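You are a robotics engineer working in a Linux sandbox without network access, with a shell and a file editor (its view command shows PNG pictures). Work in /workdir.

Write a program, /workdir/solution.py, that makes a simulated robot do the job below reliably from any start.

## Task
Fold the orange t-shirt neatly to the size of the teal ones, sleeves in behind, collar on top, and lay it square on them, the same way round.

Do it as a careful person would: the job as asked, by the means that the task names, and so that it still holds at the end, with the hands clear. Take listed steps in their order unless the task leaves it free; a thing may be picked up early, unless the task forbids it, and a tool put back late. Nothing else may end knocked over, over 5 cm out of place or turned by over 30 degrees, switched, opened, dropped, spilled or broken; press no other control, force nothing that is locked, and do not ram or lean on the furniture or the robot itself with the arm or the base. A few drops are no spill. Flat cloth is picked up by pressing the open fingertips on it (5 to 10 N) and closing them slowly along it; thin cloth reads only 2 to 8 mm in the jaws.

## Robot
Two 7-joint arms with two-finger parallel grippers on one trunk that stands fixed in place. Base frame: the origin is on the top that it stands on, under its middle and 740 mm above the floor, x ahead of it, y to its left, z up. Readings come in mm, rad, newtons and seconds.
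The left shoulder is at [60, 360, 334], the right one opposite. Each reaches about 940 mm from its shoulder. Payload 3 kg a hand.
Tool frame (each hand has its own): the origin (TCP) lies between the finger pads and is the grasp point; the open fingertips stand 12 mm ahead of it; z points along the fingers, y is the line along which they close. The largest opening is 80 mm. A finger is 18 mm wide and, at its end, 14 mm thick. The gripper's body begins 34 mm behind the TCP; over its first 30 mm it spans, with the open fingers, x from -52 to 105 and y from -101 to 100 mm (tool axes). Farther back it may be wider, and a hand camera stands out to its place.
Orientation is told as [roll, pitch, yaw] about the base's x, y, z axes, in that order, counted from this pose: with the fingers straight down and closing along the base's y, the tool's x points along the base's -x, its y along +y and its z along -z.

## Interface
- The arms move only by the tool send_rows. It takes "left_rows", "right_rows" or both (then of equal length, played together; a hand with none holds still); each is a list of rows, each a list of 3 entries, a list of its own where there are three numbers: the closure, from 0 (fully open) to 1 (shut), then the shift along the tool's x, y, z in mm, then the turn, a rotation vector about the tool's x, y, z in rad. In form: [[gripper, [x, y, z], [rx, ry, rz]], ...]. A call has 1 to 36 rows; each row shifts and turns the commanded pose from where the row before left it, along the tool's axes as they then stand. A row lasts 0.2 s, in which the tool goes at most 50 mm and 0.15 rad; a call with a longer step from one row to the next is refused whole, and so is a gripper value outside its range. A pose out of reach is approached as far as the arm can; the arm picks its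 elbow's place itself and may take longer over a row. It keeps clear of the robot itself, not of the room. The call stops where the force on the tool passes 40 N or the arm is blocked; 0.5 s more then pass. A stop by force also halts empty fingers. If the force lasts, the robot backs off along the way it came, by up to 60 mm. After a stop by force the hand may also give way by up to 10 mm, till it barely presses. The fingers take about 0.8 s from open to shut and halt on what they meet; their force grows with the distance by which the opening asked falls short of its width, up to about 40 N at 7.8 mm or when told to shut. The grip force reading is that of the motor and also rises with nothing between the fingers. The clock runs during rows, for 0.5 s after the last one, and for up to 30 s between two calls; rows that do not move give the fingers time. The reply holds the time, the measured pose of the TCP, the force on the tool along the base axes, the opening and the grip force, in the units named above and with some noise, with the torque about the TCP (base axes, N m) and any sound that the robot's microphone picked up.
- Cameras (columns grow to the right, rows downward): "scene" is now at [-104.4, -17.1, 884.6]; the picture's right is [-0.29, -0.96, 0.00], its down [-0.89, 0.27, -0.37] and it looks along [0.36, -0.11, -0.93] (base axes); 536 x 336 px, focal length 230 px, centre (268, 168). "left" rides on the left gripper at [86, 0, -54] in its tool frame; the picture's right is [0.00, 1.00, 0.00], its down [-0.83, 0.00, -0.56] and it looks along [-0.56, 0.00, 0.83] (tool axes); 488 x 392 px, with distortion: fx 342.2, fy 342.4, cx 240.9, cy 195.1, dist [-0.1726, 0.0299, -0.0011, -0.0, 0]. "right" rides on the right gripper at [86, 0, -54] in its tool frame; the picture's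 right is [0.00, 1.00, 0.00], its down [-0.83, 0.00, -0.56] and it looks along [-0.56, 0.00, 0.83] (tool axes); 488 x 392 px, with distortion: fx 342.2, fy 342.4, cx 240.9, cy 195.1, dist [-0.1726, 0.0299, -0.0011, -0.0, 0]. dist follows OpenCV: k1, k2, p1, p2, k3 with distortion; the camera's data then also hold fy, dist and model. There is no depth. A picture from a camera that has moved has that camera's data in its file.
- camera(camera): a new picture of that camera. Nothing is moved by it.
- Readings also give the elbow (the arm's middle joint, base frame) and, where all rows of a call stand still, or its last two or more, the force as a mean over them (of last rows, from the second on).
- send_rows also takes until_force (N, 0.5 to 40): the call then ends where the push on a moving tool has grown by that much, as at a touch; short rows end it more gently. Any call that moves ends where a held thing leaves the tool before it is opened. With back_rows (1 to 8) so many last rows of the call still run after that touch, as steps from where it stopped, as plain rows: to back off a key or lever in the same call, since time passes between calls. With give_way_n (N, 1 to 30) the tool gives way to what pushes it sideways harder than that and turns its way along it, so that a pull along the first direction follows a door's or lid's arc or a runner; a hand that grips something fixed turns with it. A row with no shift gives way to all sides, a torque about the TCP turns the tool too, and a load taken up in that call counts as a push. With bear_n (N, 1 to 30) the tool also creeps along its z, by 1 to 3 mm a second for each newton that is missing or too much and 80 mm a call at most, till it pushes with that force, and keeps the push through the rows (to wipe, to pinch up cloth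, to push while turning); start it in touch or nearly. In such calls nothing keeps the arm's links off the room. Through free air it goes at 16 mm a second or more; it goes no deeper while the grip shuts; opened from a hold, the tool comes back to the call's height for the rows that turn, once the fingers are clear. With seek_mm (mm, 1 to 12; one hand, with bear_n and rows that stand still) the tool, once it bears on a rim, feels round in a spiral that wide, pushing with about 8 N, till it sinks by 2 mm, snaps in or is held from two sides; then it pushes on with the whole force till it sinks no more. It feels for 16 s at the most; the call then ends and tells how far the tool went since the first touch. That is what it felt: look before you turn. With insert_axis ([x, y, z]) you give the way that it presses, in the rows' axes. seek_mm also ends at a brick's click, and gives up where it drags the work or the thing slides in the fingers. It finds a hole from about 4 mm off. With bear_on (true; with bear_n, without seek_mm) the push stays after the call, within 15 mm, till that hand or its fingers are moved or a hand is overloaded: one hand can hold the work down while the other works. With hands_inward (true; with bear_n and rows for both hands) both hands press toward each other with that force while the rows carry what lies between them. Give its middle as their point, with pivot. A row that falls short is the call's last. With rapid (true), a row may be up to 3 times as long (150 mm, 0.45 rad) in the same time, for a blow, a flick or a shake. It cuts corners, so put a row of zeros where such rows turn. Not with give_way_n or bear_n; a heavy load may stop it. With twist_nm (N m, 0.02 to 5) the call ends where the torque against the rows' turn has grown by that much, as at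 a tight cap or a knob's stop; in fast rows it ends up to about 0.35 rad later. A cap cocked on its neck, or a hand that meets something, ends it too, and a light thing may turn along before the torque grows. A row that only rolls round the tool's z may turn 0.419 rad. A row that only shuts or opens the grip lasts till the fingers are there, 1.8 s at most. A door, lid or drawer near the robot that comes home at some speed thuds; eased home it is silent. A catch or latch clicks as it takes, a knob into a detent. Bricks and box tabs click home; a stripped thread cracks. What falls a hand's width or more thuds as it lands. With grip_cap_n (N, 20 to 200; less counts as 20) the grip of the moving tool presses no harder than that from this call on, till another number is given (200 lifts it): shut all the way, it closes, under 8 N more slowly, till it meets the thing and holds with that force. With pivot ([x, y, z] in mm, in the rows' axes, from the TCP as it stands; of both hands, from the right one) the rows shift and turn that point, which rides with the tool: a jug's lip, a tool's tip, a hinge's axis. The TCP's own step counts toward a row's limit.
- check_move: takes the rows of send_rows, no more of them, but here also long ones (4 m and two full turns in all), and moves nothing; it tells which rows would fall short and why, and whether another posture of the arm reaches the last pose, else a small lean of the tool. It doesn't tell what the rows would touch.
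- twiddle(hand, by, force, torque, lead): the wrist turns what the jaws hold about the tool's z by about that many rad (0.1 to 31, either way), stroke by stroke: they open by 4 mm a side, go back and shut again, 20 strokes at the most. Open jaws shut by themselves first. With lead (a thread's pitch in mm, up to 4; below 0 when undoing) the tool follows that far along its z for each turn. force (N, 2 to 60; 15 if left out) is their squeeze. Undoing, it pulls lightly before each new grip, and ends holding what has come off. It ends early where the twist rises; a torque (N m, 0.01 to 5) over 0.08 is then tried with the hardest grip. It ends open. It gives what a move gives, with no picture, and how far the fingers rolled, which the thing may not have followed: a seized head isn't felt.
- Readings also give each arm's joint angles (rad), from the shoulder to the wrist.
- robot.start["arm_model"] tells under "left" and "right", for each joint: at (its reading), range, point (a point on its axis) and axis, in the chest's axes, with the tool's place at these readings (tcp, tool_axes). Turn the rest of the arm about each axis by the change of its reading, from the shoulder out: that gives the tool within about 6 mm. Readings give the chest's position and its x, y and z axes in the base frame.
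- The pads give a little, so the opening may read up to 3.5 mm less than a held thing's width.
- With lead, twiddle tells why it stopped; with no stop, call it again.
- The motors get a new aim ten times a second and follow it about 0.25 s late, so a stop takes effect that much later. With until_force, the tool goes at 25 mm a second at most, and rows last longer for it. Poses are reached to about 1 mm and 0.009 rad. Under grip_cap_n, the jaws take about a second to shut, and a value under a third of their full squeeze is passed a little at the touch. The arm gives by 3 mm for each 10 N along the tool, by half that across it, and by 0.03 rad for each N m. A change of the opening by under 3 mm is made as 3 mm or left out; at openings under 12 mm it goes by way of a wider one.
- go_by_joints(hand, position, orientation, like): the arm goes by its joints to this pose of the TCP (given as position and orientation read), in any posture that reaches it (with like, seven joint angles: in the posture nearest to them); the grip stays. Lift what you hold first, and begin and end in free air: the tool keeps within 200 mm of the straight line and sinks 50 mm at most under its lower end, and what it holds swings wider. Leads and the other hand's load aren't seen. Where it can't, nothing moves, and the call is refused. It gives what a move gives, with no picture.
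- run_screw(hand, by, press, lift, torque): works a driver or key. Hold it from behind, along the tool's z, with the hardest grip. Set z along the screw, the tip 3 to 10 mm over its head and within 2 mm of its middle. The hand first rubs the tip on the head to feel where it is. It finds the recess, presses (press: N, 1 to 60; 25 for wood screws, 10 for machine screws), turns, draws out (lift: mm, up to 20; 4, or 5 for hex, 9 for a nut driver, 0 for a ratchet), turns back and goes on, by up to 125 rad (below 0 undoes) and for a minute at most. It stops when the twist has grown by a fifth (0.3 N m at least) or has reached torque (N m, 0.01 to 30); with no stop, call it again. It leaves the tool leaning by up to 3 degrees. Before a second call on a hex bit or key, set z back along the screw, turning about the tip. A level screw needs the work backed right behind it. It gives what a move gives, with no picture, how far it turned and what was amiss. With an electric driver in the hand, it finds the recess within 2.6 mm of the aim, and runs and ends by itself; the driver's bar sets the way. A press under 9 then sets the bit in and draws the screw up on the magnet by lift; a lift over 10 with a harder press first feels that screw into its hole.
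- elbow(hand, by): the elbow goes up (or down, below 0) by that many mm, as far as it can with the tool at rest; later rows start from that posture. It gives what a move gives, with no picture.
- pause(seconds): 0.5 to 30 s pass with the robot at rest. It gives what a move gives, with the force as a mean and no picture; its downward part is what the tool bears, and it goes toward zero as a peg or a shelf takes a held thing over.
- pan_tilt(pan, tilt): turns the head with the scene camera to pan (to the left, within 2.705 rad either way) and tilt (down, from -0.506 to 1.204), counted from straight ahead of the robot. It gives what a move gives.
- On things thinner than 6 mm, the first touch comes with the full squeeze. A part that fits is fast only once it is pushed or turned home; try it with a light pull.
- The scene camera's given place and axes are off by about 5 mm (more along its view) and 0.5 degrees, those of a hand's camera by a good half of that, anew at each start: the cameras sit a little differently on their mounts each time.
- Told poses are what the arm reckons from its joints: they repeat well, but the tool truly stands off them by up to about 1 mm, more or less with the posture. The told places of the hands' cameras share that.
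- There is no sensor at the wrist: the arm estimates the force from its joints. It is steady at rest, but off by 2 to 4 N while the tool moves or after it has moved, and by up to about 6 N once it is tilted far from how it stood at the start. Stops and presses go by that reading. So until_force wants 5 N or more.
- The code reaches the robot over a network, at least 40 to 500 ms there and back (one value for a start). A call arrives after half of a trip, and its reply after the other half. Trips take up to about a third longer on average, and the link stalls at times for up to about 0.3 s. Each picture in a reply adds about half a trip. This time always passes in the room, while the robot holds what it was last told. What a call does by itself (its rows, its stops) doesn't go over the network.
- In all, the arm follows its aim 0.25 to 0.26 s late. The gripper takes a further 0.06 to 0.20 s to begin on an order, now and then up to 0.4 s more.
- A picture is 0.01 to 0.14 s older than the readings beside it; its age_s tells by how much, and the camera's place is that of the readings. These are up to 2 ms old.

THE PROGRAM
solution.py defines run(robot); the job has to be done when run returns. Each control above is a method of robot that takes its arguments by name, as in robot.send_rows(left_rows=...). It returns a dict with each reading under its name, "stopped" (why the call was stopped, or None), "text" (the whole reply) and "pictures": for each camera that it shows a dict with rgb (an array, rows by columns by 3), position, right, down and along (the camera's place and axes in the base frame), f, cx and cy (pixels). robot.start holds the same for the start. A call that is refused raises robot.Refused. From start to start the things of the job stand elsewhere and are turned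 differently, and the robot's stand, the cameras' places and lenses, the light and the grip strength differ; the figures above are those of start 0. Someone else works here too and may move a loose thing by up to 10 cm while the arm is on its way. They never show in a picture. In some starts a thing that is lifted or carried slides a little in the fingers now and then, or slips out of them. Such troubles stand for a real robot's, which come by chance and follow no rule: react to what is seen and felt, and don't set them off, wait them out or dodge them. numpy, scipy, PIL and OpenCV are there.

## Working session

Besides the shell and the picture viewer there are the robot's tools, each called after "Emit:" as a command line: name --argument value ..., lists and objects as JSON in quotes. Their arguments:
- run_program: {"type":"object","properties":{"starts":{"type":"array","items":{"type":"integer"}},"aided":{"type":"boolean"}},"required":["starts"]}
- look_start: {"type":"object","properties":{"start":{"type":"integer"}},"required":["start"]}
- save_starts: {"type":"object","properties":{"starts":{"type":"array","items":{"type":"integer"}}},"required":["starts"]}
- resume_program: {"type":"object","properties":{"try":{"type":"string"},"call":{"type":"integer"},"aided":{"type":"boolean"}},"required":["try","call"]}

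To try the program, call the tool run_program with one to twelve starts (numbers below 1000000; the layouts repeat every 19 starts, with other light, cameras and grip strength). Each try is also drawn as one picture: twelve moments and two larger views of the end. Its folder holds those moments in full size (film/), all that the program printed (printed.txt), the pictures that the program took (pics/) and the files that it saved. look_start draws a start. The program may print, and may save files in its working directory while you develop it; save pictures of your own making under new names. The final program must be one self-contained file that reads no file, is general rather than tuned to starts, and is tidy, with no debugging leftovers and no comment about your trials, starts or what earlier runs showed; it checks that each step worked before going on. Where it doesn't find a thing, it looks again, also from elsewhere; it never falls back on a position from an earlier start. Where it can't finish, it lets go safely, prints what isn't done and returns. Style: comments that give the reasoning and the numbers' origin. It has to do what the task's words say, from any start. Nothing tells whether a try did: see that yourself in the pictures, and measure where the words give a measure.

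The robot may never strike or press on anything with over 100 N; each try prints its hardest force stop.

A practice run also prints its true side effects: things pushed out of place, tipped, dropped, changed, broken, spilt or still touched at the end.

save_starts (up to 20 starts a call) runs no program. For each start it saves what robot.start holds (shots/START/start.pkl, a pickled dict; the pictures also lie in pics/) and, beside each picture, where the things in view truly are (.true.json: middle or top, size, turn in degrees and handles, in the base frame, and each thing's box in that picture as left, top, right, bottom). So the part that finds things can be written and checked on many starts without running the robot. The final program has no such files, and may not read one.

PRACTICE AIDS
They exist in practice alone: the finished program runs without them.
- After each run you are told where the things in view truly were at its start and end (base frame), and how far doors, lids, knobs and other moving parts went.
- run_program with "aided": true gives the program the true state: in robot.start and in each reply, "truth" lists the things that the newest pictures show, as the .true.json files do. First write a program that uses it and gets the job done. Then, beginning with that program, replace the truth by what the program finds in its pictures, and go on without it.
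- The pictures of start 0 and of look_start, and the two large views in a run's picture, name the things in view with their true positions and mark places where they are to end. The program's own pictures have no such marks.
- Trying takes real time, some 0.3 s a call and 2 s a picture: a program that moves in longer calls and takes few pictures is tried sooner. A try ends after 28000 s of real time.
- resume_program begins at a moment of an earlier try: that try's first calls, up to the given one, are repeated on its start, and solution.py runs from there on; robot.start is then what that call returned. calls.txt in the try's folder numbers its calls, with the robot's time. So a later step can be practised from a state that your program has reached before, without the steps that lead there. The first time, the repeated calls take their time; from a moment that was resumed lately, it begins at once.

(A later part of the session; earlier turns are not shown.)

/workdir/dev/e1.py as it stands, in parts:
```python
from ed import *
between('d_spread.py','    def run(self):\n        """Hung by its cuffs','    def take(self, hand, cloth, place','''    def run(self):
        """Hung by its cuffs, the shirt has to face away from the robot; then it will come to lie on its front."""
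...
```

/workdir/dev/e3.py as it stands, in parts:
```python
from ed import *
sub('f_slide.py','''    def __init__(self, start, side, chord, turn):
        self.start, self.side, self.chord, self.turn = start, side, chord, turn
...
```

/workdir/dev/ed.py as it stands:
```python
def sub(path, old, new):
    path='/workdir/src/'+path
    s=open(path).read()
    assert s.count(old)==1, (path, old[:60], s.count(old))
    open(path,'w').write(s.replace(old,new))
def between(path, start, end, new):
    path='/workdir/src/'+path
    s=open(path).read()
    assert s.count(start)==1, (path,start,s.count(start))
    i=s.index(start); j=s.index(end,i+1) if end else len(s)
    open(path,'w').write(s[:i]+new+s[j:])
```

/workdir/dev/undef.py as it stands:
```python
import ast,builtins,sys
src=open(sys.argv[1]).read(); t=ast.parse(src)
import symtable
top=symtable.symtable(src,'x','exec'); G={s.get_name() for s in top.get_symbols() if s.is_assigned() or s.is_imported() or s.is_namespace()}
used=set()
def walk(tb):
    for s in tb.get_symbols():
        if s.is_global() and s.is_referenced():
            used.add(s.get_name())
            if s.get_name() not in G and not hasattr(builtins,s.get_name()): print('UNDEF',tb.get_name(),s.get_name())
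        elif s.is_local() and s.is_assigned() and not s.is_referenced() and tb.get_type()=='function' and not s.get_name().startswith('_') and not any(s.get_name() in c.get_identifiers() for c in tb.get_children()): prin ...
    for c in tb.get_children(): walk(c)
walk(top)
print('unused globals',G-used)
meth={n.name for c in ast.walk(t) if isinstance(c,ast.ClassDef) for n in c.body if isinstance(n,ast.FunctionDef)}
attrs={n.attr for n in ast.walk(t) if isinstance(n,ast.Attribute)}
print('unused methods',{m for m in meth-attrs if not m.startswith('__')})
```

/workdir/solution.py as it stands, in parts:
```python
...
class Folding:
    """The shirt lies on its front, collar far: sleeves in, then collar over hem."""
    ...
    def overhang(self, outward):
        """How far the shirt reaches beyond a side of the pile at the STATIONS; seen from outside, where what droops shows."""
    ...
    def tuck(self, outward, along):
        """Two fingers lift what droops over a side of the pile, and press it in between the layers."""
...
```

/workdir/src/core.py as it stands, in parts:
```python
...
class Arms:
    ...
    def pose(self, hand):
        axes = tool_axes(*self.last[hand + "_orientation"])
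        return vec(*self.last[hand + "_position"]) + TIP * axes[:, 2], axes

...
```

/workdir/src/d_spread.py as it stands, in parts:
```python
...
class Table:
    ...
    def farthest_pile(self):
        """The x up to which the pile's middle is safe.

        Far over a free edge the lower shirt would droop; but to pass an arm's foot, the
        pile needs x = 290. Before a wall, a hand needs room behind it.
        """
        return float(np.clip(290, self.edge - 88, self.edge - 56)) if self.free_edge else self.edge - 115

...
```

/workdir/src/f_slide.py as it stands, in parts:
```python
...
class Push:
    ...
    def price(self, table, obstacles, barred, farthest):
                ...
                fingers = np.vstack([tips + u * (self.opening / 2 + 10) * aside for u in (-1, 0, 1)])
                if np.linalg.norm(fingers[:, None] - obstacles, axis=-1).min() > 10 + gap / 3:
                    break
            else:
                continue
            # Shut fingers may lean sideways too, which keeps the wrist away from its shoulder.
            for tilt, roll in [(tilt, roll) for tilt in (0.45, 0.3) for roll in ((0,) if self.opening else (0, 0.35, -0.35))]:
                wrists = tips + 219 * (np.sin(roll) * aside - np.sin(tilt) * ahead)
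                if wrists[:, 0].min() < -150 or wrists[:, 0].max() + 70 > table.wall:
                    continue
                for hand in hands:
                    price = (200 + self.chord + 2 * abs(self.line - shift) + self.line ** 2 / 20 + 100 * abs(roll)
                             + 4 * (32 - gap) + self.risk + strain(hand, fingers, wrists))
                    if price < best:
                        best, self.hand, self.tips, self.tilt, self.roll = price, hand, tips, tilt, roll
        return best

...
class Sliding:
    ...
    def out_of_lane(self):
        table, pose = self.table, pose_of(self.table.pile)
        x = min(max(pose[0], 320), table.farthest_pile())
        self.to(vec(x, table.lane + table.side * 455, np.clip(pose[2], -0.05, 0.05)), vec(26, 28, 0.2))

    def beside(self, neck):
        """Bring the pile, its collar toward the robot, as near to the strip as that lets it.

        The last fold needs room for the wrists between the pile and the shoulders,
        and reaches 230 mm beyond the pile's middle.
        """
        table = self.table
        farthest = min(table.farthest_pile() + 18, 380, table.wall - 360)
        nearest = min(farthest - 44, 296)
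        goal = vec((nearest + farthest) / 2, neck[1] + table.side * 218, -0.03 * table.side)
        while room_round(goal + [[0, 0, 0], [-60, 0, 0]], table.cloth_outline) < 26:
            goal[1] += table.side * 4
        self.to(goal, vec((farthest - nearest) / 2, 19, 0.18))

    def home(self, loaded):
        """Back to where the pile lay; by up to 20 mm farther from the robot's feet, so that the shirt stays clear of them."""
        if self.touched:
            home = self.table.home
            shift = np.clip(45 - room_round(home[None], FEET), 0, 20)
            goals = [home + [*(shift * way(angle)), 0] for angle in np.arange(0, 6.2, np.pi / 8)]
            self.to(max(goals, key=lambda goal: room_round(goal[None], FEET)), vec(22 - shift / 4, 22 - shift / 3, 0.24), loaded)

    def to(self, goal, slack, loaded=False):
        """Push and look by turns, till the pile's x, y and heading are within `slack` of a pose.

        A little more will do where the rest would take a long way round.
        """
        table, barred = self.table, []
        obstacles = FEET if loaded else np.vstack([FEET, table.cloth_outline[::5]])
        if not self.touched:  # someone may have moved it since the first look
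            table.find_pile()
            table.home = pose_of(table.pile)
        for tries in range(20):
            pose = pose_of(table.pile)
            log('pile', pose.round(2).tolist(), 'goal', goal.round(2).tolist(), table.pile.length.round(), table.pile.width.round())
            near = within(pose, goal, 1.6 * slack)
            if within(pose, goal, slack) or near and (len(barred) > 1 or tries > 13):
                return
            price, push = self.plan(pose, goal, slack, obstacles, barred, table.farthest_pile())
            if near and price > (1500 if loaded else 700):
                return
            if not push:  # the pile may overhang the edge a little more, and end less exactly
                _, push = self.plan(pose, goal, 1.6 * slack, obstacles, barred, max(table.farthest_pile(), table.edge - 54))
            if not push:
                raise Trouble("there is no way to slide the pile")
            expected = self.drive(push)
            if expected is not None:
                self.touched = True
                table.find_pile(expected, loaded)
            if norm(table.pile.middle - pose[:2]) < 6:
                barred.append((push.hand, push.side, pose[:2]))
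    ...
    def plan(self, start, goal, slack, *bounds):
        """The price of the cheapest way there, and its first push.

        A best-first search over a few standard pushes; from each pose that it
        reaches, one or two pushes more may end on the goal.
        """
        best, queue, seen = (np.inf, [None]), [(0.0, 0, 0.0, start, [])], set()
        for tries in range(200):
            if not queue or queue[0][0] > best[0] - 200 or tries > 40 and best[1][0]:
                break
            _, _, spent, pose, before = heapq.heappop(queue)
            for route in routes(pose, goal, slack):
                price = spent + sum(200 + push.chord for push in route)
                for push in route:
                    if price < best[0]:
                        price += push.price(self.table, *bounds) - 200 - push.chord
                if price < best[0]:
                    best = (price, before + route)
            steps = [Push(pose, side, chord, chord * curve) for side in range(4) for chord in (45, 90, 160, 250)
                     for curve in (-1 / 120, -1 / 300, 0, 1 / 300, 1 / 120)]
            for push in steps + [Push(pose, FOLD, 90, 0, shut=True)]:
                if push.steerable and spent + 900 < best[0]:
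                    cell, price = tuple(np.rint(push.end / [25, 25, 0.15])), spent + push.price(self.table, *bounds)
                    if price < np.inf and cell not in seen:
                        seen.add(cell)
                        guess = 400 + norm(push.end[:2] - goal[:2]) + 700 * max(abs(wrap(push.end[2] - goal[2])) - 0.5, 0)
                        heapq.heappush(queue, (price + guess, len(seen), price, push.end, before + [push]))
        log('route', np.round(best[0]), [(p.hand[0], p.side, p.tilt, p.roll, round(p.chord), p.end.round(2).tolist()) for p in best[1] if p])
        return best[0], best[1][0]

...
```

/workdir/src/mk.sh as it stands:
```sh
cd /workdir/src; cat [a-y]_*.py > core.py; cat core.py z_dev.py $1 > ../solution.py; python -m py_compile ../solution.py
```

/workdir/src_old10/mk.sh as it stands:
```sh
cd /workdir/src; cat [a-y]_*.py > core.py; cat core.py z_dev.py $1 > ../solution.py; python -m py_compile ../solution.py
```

```bash
cd /workdir/dev; cat > e4.py <<'E'
from ed import *
sub('d_spread.py','''pile needs x = 290. Before a wall, a hand needs room behind it.''','''pile needs x = 290. Before a wall, a hand needs room behind it, and things stand there.''')
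sub('d_spread.py','if self.free_edge else self.edge - 115','if self.free_edge else self.edge - 150')
sub('f_slide.py','wrists[:, 0].max() + 70 > table.wall','wrists[:, 0].max() + 90 > table.wall')
sub('f_slide.py','''barred, max(table.farthest_pile(), table.edge - 54))''','''barred, utmost)''')
sub('f_slide.py','''        if not self.touched:  # someone may''','''        utmost = table.edge - (54 if table.free_edge else 130)
        if not self.touched:  # someone may''')
E
python e4.py; cd ../src; cat > t13.py <<'E'
LATE=430
_fold=fold
def fold(arms, table, sliding, anew):
    y=table.home[1]
    if y<340 and y>0 and not hasattr(Folding,'_ns'):
        Folding._ns=Folding.neaten_side
        def ns(self,outward):
            self.overhang(outward); self.tuck(outward,30); return self._ns(outward)
        Folding.neaten_side=ns
    return _fold(arms, table, sliding, anew or 395<y<500)
E
sh mk.sh t13.py; python ../dev/undef.py ../solution.py | grep -v "unused local"; cd ../dev; timeout 100 python pl.py 4,7,0 | cut -c1-300
```

```text
unused globals {'run'}
unused methods set()
0 [290.   264.    -0.03] room 49.0
    route 637.0 [('l', 3, 0.45, 0, 45, [285.06, 219.27, -0.18]), ('l', 1, 0.45, 0, 140, [307.29, 357.05, -0.13])]
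      -> out [307.29 357.05  -0.13] 0.2s
    route 991.0 [('l', 3, 0.3, 0, 230, [288.31, 127.49, -0.03]), ('r', 0, 0.3, 0, 50, [338.0, 126.0, -0.03])]
      -> beside [338.   126.    -0.03] 0.1s
    route 589.0 [('l', 1, 0.45, 0, 136, [342.09, 262.31, -0.03]), ('l', 2, 0.45, 0, 52, [290.0, 264.0, -0.03])]
      -> home [290.   264.    -0.03] 0.0s
7 [135.   570.    -0.49] room 42.0
    route 1515.0 [('l', 0, 0.45, 0.35, 90, [214.47, 527.75, -0.49]), ('l', 0, 0.45, 0.35, 90, [293.93, 485.5, -0.49]), ('l', 3, 0.45, 0, 82, [278.56, 404.99, 0.11]), ('l', 3, 0.45, 0, 183, [286.0, 222.0, -0.03])]
      -> beside [277.76 222.04  -0.12] 0.7s
    route 1048.0 [('l', 1, 0.45, 0, 315, [291.93, 536.7, 0.03]), ('l', 2, 0.45, 0, 160, [136.26, 573.05, -0.49])]
      -> home [134.65 563.6   -0.37] 0.1s
    route 493.0 [('l', 1, 0.45, 0, 233, [285.92, 455.14, 0.05])]
      -> out again [285.92 455.14   0.05] 0.0s
    route 513.0 [('l', 3, 0.45, 0, 233, [277.77, 222.29, -0.12])]
      -> beside [277.77 222.29  -0.12] 0.0s
4 [ 170.   -167.      2.98] room 22.0
    route 3786.0 [('l', 2, 0.3, 0, 90, [258.89, -181.08, 2.98]), ('r', 2, 0.3, 0, 90, [344.68, -208.28, 2.68]), ('r', 1, 0.45, 0, 90, [278.14, -268.88, 1.93]), ('r', 2, 0.3, 0, 160, [293.65, -428.13, 1.4]), ('r', 0, 0.45, -0.35, 160, [320.65, -270.43, 1.4]), ('r', 1, 0.3, 0, 66, [259.89, -245.12, 0.
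      -> out [ 325.33 -351.72    0.15] 8.2s
    route 784.0 [('r', 1, 0.3, 0, 229, [304.74, -123.55, 0.03]), ('r', 2, 0.3, 0, 82, [223.0, -126.0, 0.03])]
      -> beside [ 223.   -126.      0.03] 0.1s
    route inf []
    route inf []
     home there is no way to slide the pile
      -> home [ 223.   -126.      0.03] 8.4s
```

```bash
cd /workdir/dev; cat > e5.py <<'E'
from ed import *
sub('f_slide.py','x = min(max(pose[0], 320), table.farthest_pile())','x = min(max(pose[0], 304), table.farthest_pile())')
sub('f_slide.py','nearest = min(farthest - 44, 296)','nearest = min(farthest - 44, 286)')
sub('f_slide.py','for tries in range(200):','for tries in range(500):')
E
python e5.py; cd ../src; sh mk.sh t13.py; cd ../dev; timeout 200 python pl.py 4,0,12,3 | cut -c1-400
```

```text
0 [290.   264.    -0.03] room 49.0
    route 291.0 [('l', 1, 0.45, 0, 91, [293.19, 355.38, -0.03])]
      -> out [293.19 355.38  -0.03] 0.0s
    route 998.0 [('l', 3, 0.3, 0, 228, [285.24, 127.55, -0.03]), ('r', 0, 0.3, 0, 48, [333.0, 126.0, -0.03])]
      -> beside [333.   126.    -0.03] 0.0s
    route 584.0 [('l', 1, 0.45, 0, 137, [337.1, 262.47, -0.03]), ('l', 2, 0.45, 0, 47, [290.0, 264.0, -0.03])]
      -> home [290.   264.    -0.03] 0.0s
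3 [282.   493.    -0.52] room 51.0
    route 917.0 [('l', 0, 0.45, 0.35, 154, [415.38, 415.99, -0.52]), ('l', 3, 0.3, 0, 301, [333.0, 126.0, -0.03])]
      -> beside [320.13 130.29  -0.12] 0.1s
    route 857.0 [('l', 1, 0.45, 0, 326, [383.38, 450.52, -0.27]), ('l', 2, 0.45, 0, 110, [282.0, 493.0, -0.52])]
      -> home [279.82 486.78  -0.4 ] 0.0s
12 [212.  163.   -0.4] room 34.0
    route 933.0 [('r', 1, 0.3, 0, 180, [282.46, 328.99, -0.4]), ('r', 1, 0.45, 0, 96, [304.0, 422.8, -0.05])]
      -> out [306.33 422.2   -0.1 ] 0.0s
    route 534.0 [('l', 3, 0.45, 0, 228, [291.52, 194.61, -0.03])]
      -> beside [291.52 194.61  -0.03] 0.0s
    route 611.0 [('l', 3, 0.45, 0, 59, [280.91, 136.3, -0.33]), ('l', 2, 0.45, 0, 63, [221.88, 158.91, -0.4])]
      -> home [221.26 157.12  -0.34] 0.0s
    route 428.0 [('r', 1, 0.45, 0, 228, [292.66, 422.86, 0.02])]
      -> out again [292.66 422.86   0.02] 0.0s
    route 529.0 [('l', 3, 0.45, 0, 229, [291.51, 193.86, -0.03])]
      -> beside [291.51 193.86  -0.03] 0.0s
4 [ 170.   -167.      2.98] room 22.0
    route 3814.0 [('l', 2, 0.3, 0, 90, [258.89, -181.08, 2.98]), ('r', 2, 0.3, 0, 90, [344.68, -208.28, 2.68]), ('r', 1, 0.45, 0, 90, [278.14, -268.88, 1.93]), ('r', 2, 0.3, 0, 160, [293.65, -428.13, 1.4]), ('r', 0, 0.45, -0.35, 160, [320.65, -270.43, 1.4]), ('r', 1, 0.3, 0, 88, [239.17, -236.49, 0.95]), ('l', 3, 0.3, 0, 135, [304.0, -355.0, 0.05])]
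      -> out [ 306.92 -353.31    0.1 ] 8.3s
    route 783.0 [('r', 1, 0.45, 0, 232, [283.72, -122.05, 0.1]), ('l', 2, 0.3, 0, 61, [223.0, -126.0, 0.03])]
      -> beside [ 223.3  -128.72    0.12] 0.0s
    route 2995.0 [('l', 0, 0.3, 0, 90, [312.65, -117.95, 0.12]), ('r', 1, 0.45, 0, 160, [199.37, -4.95, 1.45]), ('r', 2, 0.3, 0, 160, [223.16, -163.18, 1.99]), ('r', 0, 0.45, -0.35, 90, [186.8, -80.85, 1.99]), ('l', 3, 0.45, 0, 62, [241.17, -51.78, 2.14]), ('l', 1, 0.45, 0, 116, [177.65, -148.52, 2.98])]
      -> home [ 172.09 -144.37    2.86] 7.7s
```

Emit:
run_program --starts '[133,134,136,137,139,140,145,146,148,149,150,159]'

```text
start 133: the program ran to its end; ended at 672 s after 359 calls; force stops 0; side effects: none; picture: runs/071_start133/film.png
truly, at the start (base frame, mm): orange t-shirt middle [232.0, -69.0, 22.0], its own corners (two of the hem, then the upper outer ends) [[279.0, -39.0, 3.0], [229.0, -75.0, 2.0], [191.0, -12.0, 1.0], [291.0, -177.0, 2.0]], the middle of its top edge [191.0, -110.0, 2.0], 22% lying open; folded teal t-shirt middle [290.0, 264.0, 31.0], turned 88.0 degrees; folded teal t-shirt middle [280.0, 263.0, 10.0], turned 85.0 degrees
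truly, at the end (base frame, mm): orange t-shirt middle [314.0, 258.0, 57.0], its own corners (two of the hem, then the upper outer ends) [[250.0, 265.0, 57.0], [229.0, 275.0, 53.0], [301.0, 243.0, 50.0], [287.0, 197.0, 56.0]], the middle of its top edge [196.0, 264.0, 43.0], 27% lying open; folded teal t-shirt middle [302.0, 262.0, 31.0], turned 94.0 degrees; folded teal t-shirt middle [292.0, 258.0, 10.0], turned 91.0 degrees

start 134: the program ran to its end; ended at 1189 s after 615 calls; force stops 3, the hardest at 40 N; side effects: pressed on back wall with the arm or base; picture: runs/071_start134/film.png
truly, at the start (base frame, mm): orange t-shirt middle [226.0, 44.0, 22.0], its own corners (two of the hem, then the upper outer ends) [[281.0, 49.0, 3.0], [220.0, 40.0, 2.0], [216.0, 114.0, 1.0], [228.0, -79.0, 2.0]], the middle of its top edge [171.0, 27.0, 2.0], 22% lying open; folded teal t-shirt middle [289.0, 472.0, 31.0], turned 93.0 degrees; folded teal t-shirt middle [278.0, 466.0, 10.0], turned 91.0 degrees
truly, at the end (base frame, mm): orange t-shirt middle [303.0, 466.0, 55.0], its own corners (two of the hem, then the upper outer ends) [[234.0, 425.0, 45.0], [216.0, 508.0, 51.0], [302.0, 478.0, 47.0], [275.0, 417.0, 57.0]], the middle of its top edge [176.0, 455.0, 44.0], 30% lying open; folded teal t-shirt middle [280.0, 458.0, 10.0], turned 97.0 degrees

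start 136: the program ran to its end; ended at 705 s after 354 calls; force stops 1, the hardest at 40 N; side effects: none; picture: runs/071_start136/film.png
truly, at the start (base frame, mm): orange t-shirt middle [256.0, -8.0, 22.0], its own corners (two of the hem, then the upper outer ends) [[302.0, 23.0, 3.0], [253.0, -15.0, 2.0], [213.0, 48.0, 1.0], [318.0, -115.0, 2.0]], the middle of its top edge [216.0, -50.0, 2.0], 22% lying open; folded teal t-shirt middle [282.0, 493.0, 31.0], turned 60.0 degrees; folded teal t-shirt middle [273.0, 490.0, 10.0], turned 57.0 degrees
truly, at the end (base frame, mm): orange t-shirt middle [332.0, -125.0, 22.0], its own corners (two of the hem, then the upper outer ends) [[303.0, -322.0, 2.0], [351.0, -174.0, 2.0], [262.0, -46.0, 7.0], [389.0, -111.0, 1.0]], the middle of its top edge [346.0, 22.0, 22.0], 25% lying open; folded teal t-shirt middle [282.0, 493.0, 31.0], turned 60.0 degrees; folded teal t-shirt middle [273.0, 490.0, 10.0], turned 57.0 degrees
The shirt is not neatly folded on the pile: object of type 'int' has no len()

start 137: the program ran to its end; ended at 216 s after 143 calls; force stops 0; side effects: none; picture: runs/071_start137/film.png
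truly, at the start (base frame, mm): orange t-shirt middle [150.0, 89.0, 22.0], its own corners (two of the hem, then the upper outer ends) [[96.0, 76.0, 3.0], [155.0, 94.0, 2.0], [170.0, 22.0, 1.0], [129.0, 210.0, 2.0]], the middle of its top edge [201.0, 114.0, 2.0], 22% lying open; nail brush middle [560.0, 510.0, 17.0], turned -78.0 degrees; bar of soap middle [535.0, 640.0, 15.0], turned -20.0 degrees; soap box middle [550.0, -300.0, 17.0], turned -99.0 degrees
truly, at the end (base frame, mm): orange t-shirt middle [337.0, -131.0, 25.0], its own corners (two of the hem, then the upper outer ends) [[359.0, -148.0, 44.0], [387.0, -204.0, 13.0], [382.0, -89.0, 1.0], [284.0, -1.0, 7.0]], the middle of its top edge [397.0, 18.0, 9.0], 24% lying open; lid middle [530.0, -480.0, 114.0], turned -86.0 degrees; laundry pod tub middle [530.0, -480.0, 58.0], turned -86.0 degrees; nail brush middle [560.0, 510.0, 17.0], turned -78.0 degrees; bar of soap middle [535.0, 640.0, 15.0], turned -20.0 degrees; soap box middle [550.0, -300.0, 17.0], turned -99.0 degrees
The shirt is not neatly folded on the pile: there is no way to slide the pile

start 139: the program ran to its end; ended at 701 s after 396 calls; force stops 2, the hardest at 40 N; side effects: none; picture: runs/071_start139/film.png
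truly, at the start (base frame, mm): orange t-shirt middle [199.0, 16.0, 22.0], its own corners (two of the hem, then the upper outer ends) [[239.0, 54.0, 3.0], [197.0, 9.0, 2.0], [148.0, 64.0, 1.0], [278.0, -79.0, 2.0]], the middle of its top edge [167.0, -32.0, 2.0], 22% lying open; folded teal t-shirt middle [290.0, 408.0, 31.0], turned 101.0 degrees
truly, at the end (base frame, mm): orange t-shirt middle [305.0, -108.0, 24.0], its own corners (two of the hem, then the upper outer ends) [[282.0, -10.0, 39.0], [232.0, -41.0, 2.0], [349.0, -46.0, 8.0], [294.0, -231.0, 62.0]], the middle of its top edge [368.0, -131.0, 9.0], 24% lying open; folded teal t-shirt middle [290.0, 408.0, 31.0], turned 101.0 degrees; folded teal t-shirt middle [279.0, 396.0, 10.0], turned 98.0 degrees
The shirt is not neatly folded on the pile: object of type 'int' has no len()

start 140: the program ran to its end; ended at 807 s after 538 calls; force stops 2, the hardest at 40 N; side effects: none; picture: runs/071_start140/film.png
truly, at the start (base frame, mm): orange t-shirt middle [132.0, 84.0, 22.0], its own corners (two of the hem, then the upper outer ends) [[185.0, 100.0, 3.0], [127.0, 79.0, 2.0], [108.0, 150.0, 1.0], [159.0, -36.0, 2.0]], the middle of its top edge [81.0, 56.0, 2.0], 22% lying open; folded teal t-shirt middle [126.0, 566.0, 10.0], turned 60.0 degrees
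truly, at the end (base frame, mm): orange t-shirt middle [186.0, 206.0, 20.0], its own corners (two of the hem, then the upper outer ends) [[240.0, 209.0, 2.0], [208.0, 216.0, 25.0], [231.0, 189.0, 6.0], [131.0, 118.0, 1.0]], the middle of its top edge [202.0, 196.0, 40.0], 28% lying open; folded teal t-shirt middle [135.0, 570.0, 31.0], turned 62.0 degrees
The shirt is not neatly folded on the pile: no corner of the shirt is within reach

start 145: the program ran to its end; ended at 1012 s after 538 calls; force stops 0; side effects: none; picture: runs/071_start145/film.png
truly, at the start (base frame, mm): orange t-shirt middle [198.0, -156.0, 22.0], its own corners (two of the hem, then the upper outer ends) [[245.0, -126.0, 3.0], [195.0, -162.0, 2.0], [157.0, -99.0, 1.0], [257.0, -264.0, 2.0]], the middle of its top edge [157.0, -197.0, 2.0], 22% lying open
truly, at the end (base frame, mm): orange t-shirt middle [309.0, -281.0, 27.0], its own corners (two of the hem, then the upper outer ends) [[343.0, -224.0, 2.0], [354.0, -301.0, 5.0], [331.0, -299.0, 3.0], [283.0, -97.0, 10.0]], the middle of its top edge [361.0, -310.0, 57.0], 25% lying open
The shirt is not neatly folded on the pile: no corner of the shirt is within reach

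start 146: the program ran to its end; ended at 777 s after 361 calls; force stops 0; side effects: none; picture: runs/071_start146/film.png
truly, at the start (base frame, mm): orange t-shirt middle [288.0, 42.0, 22.0], its own corners (two of the hem, then the upper outer ends) [[326.0, 82.0, 3.0], [286.0, 35.0, 2.0], [234.0, 87.0, 1.0], [371.0, -49.0, 2.0]], the middle of its top edge [258.0, -8.0, 2.0], 22% lying open; folded teal t-shirt middle [300.0, 484.0, 31.0], turned 68.0 degrees; folded teal t-shirt middle [290.0, 480.0, 10.0], turned 66.0 degrees
truly, at the end (base frame, mm): orange t-shirt middle [299.0, 475.0, 56.0], its own corners (two of the hem, then the upper outer ends) [[198.0, 451.0, 52.0], [254.0, 496.0, 48.0], [259.0, 574.0, 50.0], [239.0, 470.0, 65.0]], the middle of its top edge [196.0, 487.0, 62.0], 28% lying open; folded teal t-shirt middle [297.0, 484.0, 31.0], turned 75.0 degrees; folded teal t-shirt middle [288.0, 484.0, 10.0], turned 73.0 degrees

start 148: the program ran to its end; ended at 457 s after 230 calls; force stops 0; side effects: none; picture: runs/071_start148/film.png
truly, at the start (base frame, mm): orange t-shirt middle [202.0, 158.0, 22.0], its own corners (two of the hem, then the upper outer ends) [[257.0, 167.0, 3.0], [197.0, 154.0, 2.0], [187.0, 227.0, 1.0], [213.0, 36.0, 2.0]], the middle of its top edge [148.0, 137.0, 2.0], 22% lying open; folded teal t-shirt middle [167.0, 544.0, 31.0], turned 82.0 degrees
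truly, at the end (base frame, mm): orange t-shirt middle [160.0, 559.0, 57.0], its own corners (two of the hem, then the upper outer ends) [[107.0, 463.0, 52.0], [73.0, 614.0, 49.0], [139.0, 552.0, 48.0], [150.0, 547.0, 51.0]], the middle of its top edge [45.0, 561.0, 43.0], 27% lying open; folded teal t-shirt middle [159.0, 556.0, 31.0], turned 90.0 degrees

start 149: the program ran to its end; ended at 636 s after 321 calls; force stops 2, the hardest at 40 N; side effects: pressed on back wall with the arm or base; picture: runs/071_start149/film.png
truly, at the start (base frame, mm): orange t-shirt middle [223.0, 33.0, 22.0], its own corners (two of the hem, then the upper outer ends) [[260.0, 74.0, 3.0], [222.0, 26.0, 2.0], [168.0, 76.0, 1.0], [310.0, -55.0, 2.0]], the middle of its top edge [196.0, -18.0, 2.0], 22% lying open; folded teal t-shirt middle [281.0, 409.0, 31.0], turned 108.0 degrees; folded teal t-shirt middle [272.0, 398.0, 10.0], turned 105.0 degrees
truly, at the end (base frame, mm): orange t-shirt middle [317.0, -164.0, 21.0], its own corners (two of the hem, then the upper outer ends) [[320.0, -198.0, 2.0], [300.0, -78.0, 2.0], [352.0, -76.0, 4.0], [340.0, -248.0, 46.0]], the middle of its top edge [340.0, -215.0, 4.0], 29% lying open; folded teal t-shirt middle [281.0, 409.0, 31.0], turned 108.0 degrees; folded teal t-shirt middle [272.0, 398.0, 10.0], turned 105.0 degrees
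The shirt is not neatly folded on the pile: object of type 'int' has no len()

start 150: the program ran to its end; ended at 320 s after 176 calls; force stops 0; side effects: none; picture: runs/071_start150/film.png
truly, at the start (base frame, mm): orange t-shirt middle [272.0, 190.0, 22.0], its own corners (two of the hem, then the upper outer ends) [[325.0, 208.0, 3.0], [268.0, 185.0, 2.0], [247.0, 256.0, 1.0], [303.0, 71.0, 2.0]], the middle of its top edge [223.0, 161.0, 2.0], 22% lying open; folded teal t-shirt middle [242.0, 575.0, 31.0], turned 89.0 degrees; folded teal t-shirt middle [232.0, 573.0, 10.0], turned 87.0 degrees
truly, at the end (base frame, mm): orange t-shirt middle [252.0, 578.0, 56.0], its own corners (two of the hem, then the upper outer ends) [[182.0, 598.0, 55.0], [173.0, 625.0, 43.0], [241.0, 641.0, 58.0], [207.0, 597.0, 66.0]], the middle of its top edge [138.0, 580.0, 43.0], 26% lying open; folded teal t-shirt middle [240.0, 573.0, 31.0], turned 90.0 degrees; folded teal t-shirt middle [231.0, 572.0, 10.0], turned 89.0 degrees

start 159: the program ran to its end; ended at 949 s after 544 calls; force stops 1, the hardest at 40 N; side effects: none; picture: runs/071_start159/film.png
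truly, at the start (base frame, mm): orange t-shirt middle [132.0, 84.0, 22.0], its own corners (two of the hem, then the upper outer ends) [[185.0, 100.0, 3.0], [127.0, 79.0, 2.0], [108.0, 150.0, 1.0], [159.0, -36.0, 2.0]], the middle of its top edge [81.0, 56.0, 2.0], 22% lying open; folded teal t-shirt middle [135.0, 570.0, 31.0], turned 62.0 degrees
truly, at the end (base frame, mm): orange t-shirt middle [211.0, -62.0, 20.0], its own corners (two of the hem, then the upper outer ends) [[255.0, 37.0, 2.0], [142.0, -27.0, 19.0], [222.0, -286.0, 4.0], [266.0, 77.0, 2.0]], the middle of its top edge [272.0, -115.0, 2.0], 29% lying open; folded teal t-shirt middle [135.0, 570.0, 31.0], turned 62.0 degrees
The shirt is not neatly folded on the pile: object of type 'int' has no len()
```

```bash
cd /workdir/runs; grep -h -A14 "has no len" 071_start136/log.txt | head -n 24 | cut -c1-200; for s in 133 134 136 137 139 140 145 146 148 149 150 159; do echo "#### $s $(grep -E '^(send|jump)' 071_start$s/log.txt | tail -n1 | cut -c1-22)"; grep -E "^(strip|lower|edges|==|TROUBLE|ATTEMPT|wedge|hang|hem)" 071_start$s/log.txt | cut -c1-130 | sed 's/  */ /g' | tr '\n' ';' | cut -c1-2300; echo; done
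```

```text
TROUBLE object of type 'int' has no len() Traceback (most recent call last):
  File "solution.py", line 1625, in run
    faults, on_pile = fold(arms, table, sliding, tries > 0), True
                      ~~~~^^^^^^^^^^^^^^^^^^^^^^^^^^^^^^^^^
  File "solution.py", line 1686, in fold
    return _fold(arms, table, sliding, anew or 395<y<500)
  File "solution.py", line 1590, in fold
    spreading.run()
    ~~~~~~~~~~~~~^^
  File "solution.py", line 764, in run
    self.walk(half, shape, kite)
    ~~~~~~~~~^^^^^^^^^^^^^^^^^^^
  File "solution.py", line 920, in walk
    half, shape, kite = self.hang()
                        ~~~~~~~~~^^
--
TypeError: object of type 'int' has no len()

send t=689.7 r=6873 l [431  61 520] F0 g44.0 u-39 q[ 1.2 -0.3 -0.5  1.8 -0.1  1.6 -0.8] 
send t=690.8 r=6883 l [440 101 519] F-1 g44.0 u-49 q[ 1.2 -0.3 -0.5  1.9 -0.2  1.6 -0.8] 
jump t=694.2 r=6916 l [440 480 320] F-0 g44.0 u-144 q[-0.3 -0.5 -0.   2.5 -0.   1.1 -0.8] 
send t=698.7 r=6972 r [ 330 -266   59] F-1 g2.7 u-9 q[ 0.8  0.  -0.5  2.9 -0.   0.4 -1.2] 
send t=700.2 r=6987 r [ 330 -265   59] F-1 g44.2 u-9 q[ 0.8  0.  -0.5  2.9 -0.   0.4 -1.2] 
send t=701.8 r=7004 r [ 330 -266  151] F-2 g44.2 u-95 q[ 0.7 -0.4 -0.5  2.9 -0.2  0.8 -1.1] 
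#### 133 jump t=672.4 r=4929 l 
== out;wedge [ 337.93636364 -133.26363636] [0.96269047 0.27060498];hang 215 58 0 [ 156. -203.] 97140.0 12;hem [-12. 310.] 2 0.101;== flat;strip -96.11934286019836 89.74378265708954;== sleeves;== beside;lower half 52 [-92. 123.];TROUBLE stopped in row 4 (left hand): the arm was blocked (forearm on something outside); the commanded pose is now the measured o;ATTEMPT 0 273.6 ['stopped in row 4 (left hand): the arm was blocked (forearm on something outside); the commanded pose is now the ;== aside;== out;wedge None None;hang 217 60 0 [188. -35.] 85420.0 0;hem [ 70. 295.] 30 0.021;hang 194 66 0 [126. -12.] 112028.0 0;hem [-58. 304.] 7 0.09;hem [-61. 309.] 7 0.105;== flat;strip -97.63471567729015 88.70380188777285;== sleeves;== beside;lower half 37 [-72. 79.];edges [-7. -0.] [-8. -2.] collar 4 0.02 3.8 kite -8 teal 0;ATTEMPT 1 658.2 [];== home;

#### 134 jump t=1188.9 r=10823 
== aside;wedge [ 277.62711864 -213.42372881] [0.02956808 0.99956277];hang 207 34 0 [180. 11.] 103004.0 0;hang 174 58 0 [160. 24.] 94972.0 184;hem [ 82. 292.] 6 0.109;hang 133 16 0 [ 35. -74.] 88000.0 0;TROUBLE stopped in row 17 (right hand): the arm was blocked (upper arm on something outside); the commanded pose is now the measur;ATTEMPT 0 209.4 ['stopped in row 17 (right hand): the arm was blocked (upper arm on something outside); the commanded pose is now ;== aside;wedge None None;hang 195 -16 0 [269. 86.] 82960.0 0;hem [-21. 350.] 39 0.02;hang 195 26 0 [ 166. -100.] 99244.0 0;hang 159 6 0 [269. -35.] 45928.0 12;hang 128 62 0 [161. -62.] 64504.0 6;hang 144 42 0 [282. -34.] 55192.0 0;hang 131 30 0 [202. 9.] 46492.0 0;hang 123 2 0 [ 74. -29.] 90296.0 92;hang 174 52 0 [ 290. -288.] 58872.0 0;hem [ 13. 353.] 36 0.02;hang 221 18 0 [167. 10.] 102804.0 0;hang 188 54 0 [125. 66.]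 102212.0 160;hang 197 48 0 [140. 29.] 65468.0 0;hang 109 22 0 [ -8. -119.] 84684.0 129;hem [-79. 370.] 105 0.021;TROUBLE object of type 'int' has no len() Traceback (most recent call last):;ATTEMPT 1 765.5 ["object of type 'int' has no len()"];== aside;wedge None None;hang 210 50 0 [ 236. -225.] 74172.0 8;hang 231 48 0 [ 154. -233.] 107588.0 0;hem [ -2. 311.] 2 0.11;hem [ -2. 309.] 2 0.107;== flat;strip -94.27101183497413 98.0921880459175;== sleeves;== beside;lower half 33 [-93. 91.];edges [0. 0.] [9. 6.] collar 6 -0.1 3.6 kite -17 teal 0;ATTEMPT 2 1153.9 [];== home;

#### 136 jump t=704.6 r=7009 r 
== aside;wedge [ 270.44444444 -215.28395062] None;hang 216 36 0 [192. -34.] 99196.0 0;hang 179 48 0 [ 150. -110.] 104432.0 60;hem [ 64. 302.] 4 0.102;hang 215 56 0 [ 174. -213.] 83796.0 0;hang 208 36 0 [ 152. -240.] 101152.0 122;TROUBLE stopped in row 16 (left hand): the arm was blocked (upper arm on something outside); the commanded pose is now the measure;ATTEMPT 0 247.5 ['stopped in row 16 (left hand): the arm was blocked (upper arm on something outside); the commanded pose is now t;== aside;wedge None None;hang 198 46 0 [ 215. -183.] 66968.0 146;hang 175 22 0 [106. -91.] 81040.0 0;hem [-75. 254.] 30 0.067;hem [-76. 255.] 30 0.061;== flat;TROUBLE the collar does not lie flat ;ATTEMPT 1 471.6 ['the collar does not lie flat'];== aside;wedge None None;hang 205 24 0 [260. 5.] 64848.0 0;hem [ 62. 314.] 32 0.016;hang 193 28 0 [158. -35.] 111280.0 192;hem [ 62. 298.] 5 0.103;hang 123 6 0 [ 5. -90.] 85848.0 0;hem [107. 321.] 46 0.024;TROUBLE object of type 'int' has no len() Traceback (most recent call last):;ATTEMPT 2 701.8 ["object of type 'int' has no len()"];== home;

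#### 137 jump t=215.6 r=1085 r 
TROUBLE there is no way to slide the pile ;ATTEMPT 0 37.8 ['there is no way to slide the pile'];== aside;TROUBLE there is no way to slide the pile ;ATTEMPT 1 103.6 ['there is no way to slide the pile'];== aside;TROUBLE there is no way to slide the pile ;ATTEMPT 2 139.6 ['there is no way to slide the pile'];== aside;TROUBLE there is no way to slide the pile ;ATTEMPT 3 175.2 ['there is no way to slide the pile'];== aside;TROUBLE there is no way to slide the pile ;ATTEMPT 4 212.2 ['there is no way to slide the pile'];== home;

#### 139 jump t=701.1 r=7408 r 
== aside;wedge None None;hang 207 24 0 [ 189. -181.] 99964.0 0;hang 109 38 0 [ 6. -127.] 96488.0 165;hem [-107. 318.] 46 0.014;TROUBLE object of type 'int' has no len() Traceback (most recent call last):;ATTEMPT 0 169.1 ["object of type 'int' has no len()"];== aside;wedge None None;hang 199 24 0 [247. -50.] 64596.0 0;hang 124 14 0 [ 59. -112.] 106400.0 138;hem [-94. 359.] 45 0.013;TROUBLE object of type 'int' has no len() Traceback (most recent call last):;ATTEMPT 1 323.5 ["object of type 'int' has no len()"];== aside;wedge [304. -92.86666667] None;hang 184 46 0 [251. -89.] 57112.0 12;hang 119 4 0 [104. -54.] 68664.0 0;hang 120 52 0 [112. -87.] 83628.0 0;hang 193 80 0 [ 234. -226.] 44528.0 0;hang 144 26 0 [ 43. -18.] 92336.0 0;hem [ 56. 334.] 18 0.003;TROUBLE object of type 'int' has no len() Traceback (most recent call last):;ATTEMPT 2 578.7 ["object of type 'int' has no len()"];== aside;wedge None None;hang 224 42 0 [197. 50.] 81172.0 0;TROUBLE object of type 'int' has no len() Traceback (most recent call last):;ATTEMPT 3 699.0 ["object of type 'int' has no len()"];== home;

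#### 140 jump t=807.1 r=8563 r 
wedge [233.74358974 -64.68376068] None;hang 221 -4 0 [ 173. -105.] 109668.0 0;hem [-15. 348.] 9 0.05;TROUBLE the hem does not lie open ;ATTEMPT 0 91.1 ['the hem does not lie open'];== aside;wedge None None;hang 140 14 0 [177. -84.] 66508.0 0;hem [ 46. 349.] 59 0.018;hang 152 -22 0 [ 289. -160.] 61452.0 0;hem [ 33. 357.] 38 -0.003;hang 153 46 0 [170. 179.] 96976.0 0;hang 119 -4 0 [127. 54.] 97372.0 0;hem [-55. 339.] 48 0.026;hang 166 -22 0 [253. 211.] 89404.0 0;hem [ 0. 273.] 16 0.005;hang 130 20 0 [149. -86.] 68108.0 0;hem [ 60. 289.] 20 0.008;hang 137 8 0 [309. 74.] 45804.0 0;hem [-16. 360.] 28 0.006;hang 160 34 0 [260. 36.] 55284.0 0;hem [-26. 333.] 32 0.002;hang 114 -2 0 [ 308. -132.] 44212.0 0;hem [ 60. 274.] 20 0.008;hang 137 -8 0 [342. 148.] 43568.0 0;hem [-18. 367.] 30 0.002;hang 113 -4 0 [310. 161.] 42208.0 0;hem [ 19. 366.] 25 -0.001;hang 164 30 0 [220. 56.] 64452.0 0;hem [ 15. 355.] 26 -0.012;hang 145 10 0 [ 248. -115.] 55388.0 0;TROUBLE the shirt does not open out ;ATTEMPT 1 602.8 ['the shirt does not open out'];== aside;wedge None None;hang 144 20 0 [152. -45.] 83800.0 0;hang 114 54 0 [116. 10.] 83196.0 0;hem [-19. 362.] 31 0.006;hang 135 -4 0 [62. 40.] 100284.0 0;hang 100 0 0 [-8. 76.] 62016.0 0;TROUBLE no corner of the shirt is within reach ;ATTEMPT 2 802.4 ['no corner of the shirt is within reach'];== home;

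#### 145 jump t=1012.3 r=8217 l
== out;wedge None None;hang 235 44 0 [200. 89.] 86928.0 0;hang 188 74 0 [ 118. -150.] 111140.0 0;hang 186 82 0 [148. -98.] 56200.0 0;hang 142 20 0 [57. 43.] 91872.0 0;hem [ 41. 319.] 33 0.05;hem [ 33. 290.] 32 0.058;== flat;TROUBLE a hand fell short of its goal ;ATTEMPT 0 340.4 ['a hand fell short of its goal'];TROUBLE a pinch came up empty ;ATTEMPT 1 413.9 ['a pinch came up empty'];== aside;wedge None None;hang 174 36 0 [216. 38.] 49664.0 0;hem [ -4. 364.] 23 0.074;TROUBLE the hem does not lie open ;ATTEMPT 2 558.3 ['the hem does not lie open'];== aside;wedge None None;hang 188 -2 0 [312. -53.] 63288.0 0;hem [ -8. 264.] 56 0.012;hang 159 18 0 [150. -83.] 73456.0 0;hang 182 28 0 [328. 88.] 45992.0 0;hem [ 10. 348.] 27 0.005;hang 133 58 0 [212. 26.] 67412.0 17;hang 155 -6 0 [104. 107.] 107700.0 0;hem [-11. 314.] 58 0.014;hang 134 -24 0 [ 255. -120.] 64612.0 0;hang 169 -4 0 [98. 57.] 90736.0 18;hem [-50. 344.] 44 0.024;TROUBLE no corner of the shirt is within reach ;ATTEMPT 3 937.1 ['no corner of the shirt is within reach'];== home;

#### 146 jump t=776.4 r=6353 l 
== aside;wedge None None;hang 206 16 0 [213. -2.] 99080.0 0;hang 184 42 0 [160. 5.] 100280.0 39;hem [ 72. 292.] 7 0.102;hang 130 20 0 [ 84. -99.] 91520.0 0;TROUBLE stopped in row 18 (right hand): the arm was blocked (upper arm on something outside); the commanded pose is now the measur;ATTEMPT 0 204.7 ['stopped in row 18 (right hand): the arm was blocked (upper arm on something outside); the commanded pose is now ;== aside;wedge None None;hang 142 34 0 [ 166. -104.] 66292.0 0;hang 141 28 0 [ 92. -117.] 99636.0 0;hang 157 44 0 [138. -15.] 70260.0 5;hem [ 62. 354.] 57 0.011;hang 153 70 0 [ 112. -211.] 101584.0 0;hem [ 70. 289.] 18 0.083;hem [ 70. 292.] 17 0.083;== flat;strip -103.02500134574876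 100.34220924235335;== sleeves;== beside;lower half 36 [-108. 83.];lower half 32 [-78. 100.];lower half 26 [-96. 83.];edges [-10. -1.] [-2. 13.] collar -14 0.04 2.7 kite -12 teal 0;ATTEMPT 1 723.9 [];== home;

#### 148 jump t=456.4 r=2590 l 
wedge [ 272.85294118 -101.30392157] [0.91587854 0.40145548];hang 215 60 0 [ 178. -144.] 93316.0 0;hem [-15. 306.] 3 0.099;== flat;strip -89.60386902360001 92.50291326912917;== sleeves;== beside;lower half 41 [-104. 132.];lower half 34 [-78. 104.];lower half 26 [-83. 86.];edges [ 3. -5.] [11. -2.] collar 1 0.1 4.1 kite -2 teal 60;ATTEMPT 0 346.4 [];== home;

#### 149 jump t=635.4 r=6649 r 
== aside;wedge None None;hang 100 20 0 [ 298. -175.] 31684.0 0;hang 132 10 0 [ 15. -178.] 114336.0 0;TROUBLE stopped in row 17 (right hand): the arm was blocked (upper arm on something outside); the commanded pose is now the measur;ATTEMPT 0 150.4 ['stopped in row 17 (right hand): the arm was blocked (upper arm on something outside); the commanded pose is now ;== aside;wedge None None;hang 143 -2 0 [219. -70.] 75996.0 0;hang 139 10 0 [ 131. -129.] 90892.0 154;hem [-46. 322.] 28 0.024;hang 165 74 0 [198. -94.] 78300.0 41;hang 178 32 0 [137. 54.] 102712.0 0;hang 184 68 0 [ 127. -142.] 86244.0 95;hang 169 36 0 [ 50. -187.] 122088.0 205;TROUBLE stopped in row 17 (right hand): the arm was blocked (upper arm on something outside); the commanded pose is now the measur;ATTEMPT 1 447.8 ['stopped in row 17 (right hand): the arm was blocked (upper arm on something outside); the commanded pose is now ;== aside;wedge None None;hang 150 26 0 [ 130. -101.] 78856.0 123;hang 203 42 0 [160. -85.] 96372.0 2;hem [ 70. 345.] 44 0.012;TROUBLE object of type 'int' has no len() Traceback (most recent call last):;ATTEMPT 2 633.1 ["object of type 'int' has no len()"];== home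;

#### 150 jump t=319.5 r=1834 l 
wedge [ 324.17877095 -124.29050279] [0.99953137 0.03061121];hang 215 64 0 [ 157. -174.] 100248.0 0;hem [-13. 306.] 3 0.098;== flat;strip -95.03597817200536 95.82587624407762;== sleeves;== beside;lower half 38 [-61. 90.];edges [-11. 3.] [-0. -3.] collar 7 -0.06 3.4 kite -5 teal 236;ATTEMPT 0 277.7 [];== home;

#### 159 jump t=948.9 r=9781 r 
wedge [228.02620087 -74.75982533] [0.90626623 0.42270737];hang 215 46 0 [ 168. -100.] 93504.0 54;hang 169 72 0 [115. -78.] 87388.0 80;hem [ 1. 356.] 21 0.015;hang 174 22 0 [212. 62.] 81620.0 12;hem [ 68. 341.] 7 0.057;hem [ 60. 322.] 9 0.041;TROUBLE the hem does not lie open ;ATTEMPT 0 166.1 ['the hem does not lie open'];== aside;wedge None None;hang 208 48 0 [299. -25.] 53212.0 0;hem [-58. 298.] 21 0.006;hang 131 24 0 [ 118. -109.] 91716.0 0;hang 195 82 0 [166. -16.] 90060.0 131;hang 100 -12 0 [180. 148.] 67116.0 0;hem [ -8. 335.] 19 0.011;hang 131 -2 0 [180. -4.] 75328.0 306;hem [-61. 277.] 27 0.004;hang 107 -6 0 [110. 40.] 69556.0 5;hem [-37. 378.] 63 0.03;hang 122 -14 0 [82. 65.] 81892.0 292;hem [-45. 374.] 40 0.019;hang 165 76 0 [112. -36.] 91136.0 233;hang 127 2 0 [50. -9.] 105600.0 268;hang 171 36 0 [208. -16.] 81332.0 0;hang 100 14 0 [25. 0.] 89168.0 0;hang 120 4 0 [268. 116.] 44520.0 0;hang 126 24 0 [192. 113.] 50424.0 0;TROUBLE the shirt does not open out ;ATTEMPT 1 735.2 ['the shirt does not open out'];== aside;wedge None None;hang 180 4 0 [346. -62.] 49020.0 0;hem [-10. 350.] 19 0.014;hang 145 52 0 [152. 80.] 84820.0 0;hem [ 44. 369.] 25 0.042;hang 147 18 0 [117. 2.] 108052.0 0;TROUBLE object of type 'int' has no len() Traceback (most recent call last):;ATTEMPT 2 946.2 ["object of type 'int' has no len()"];== home;
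```

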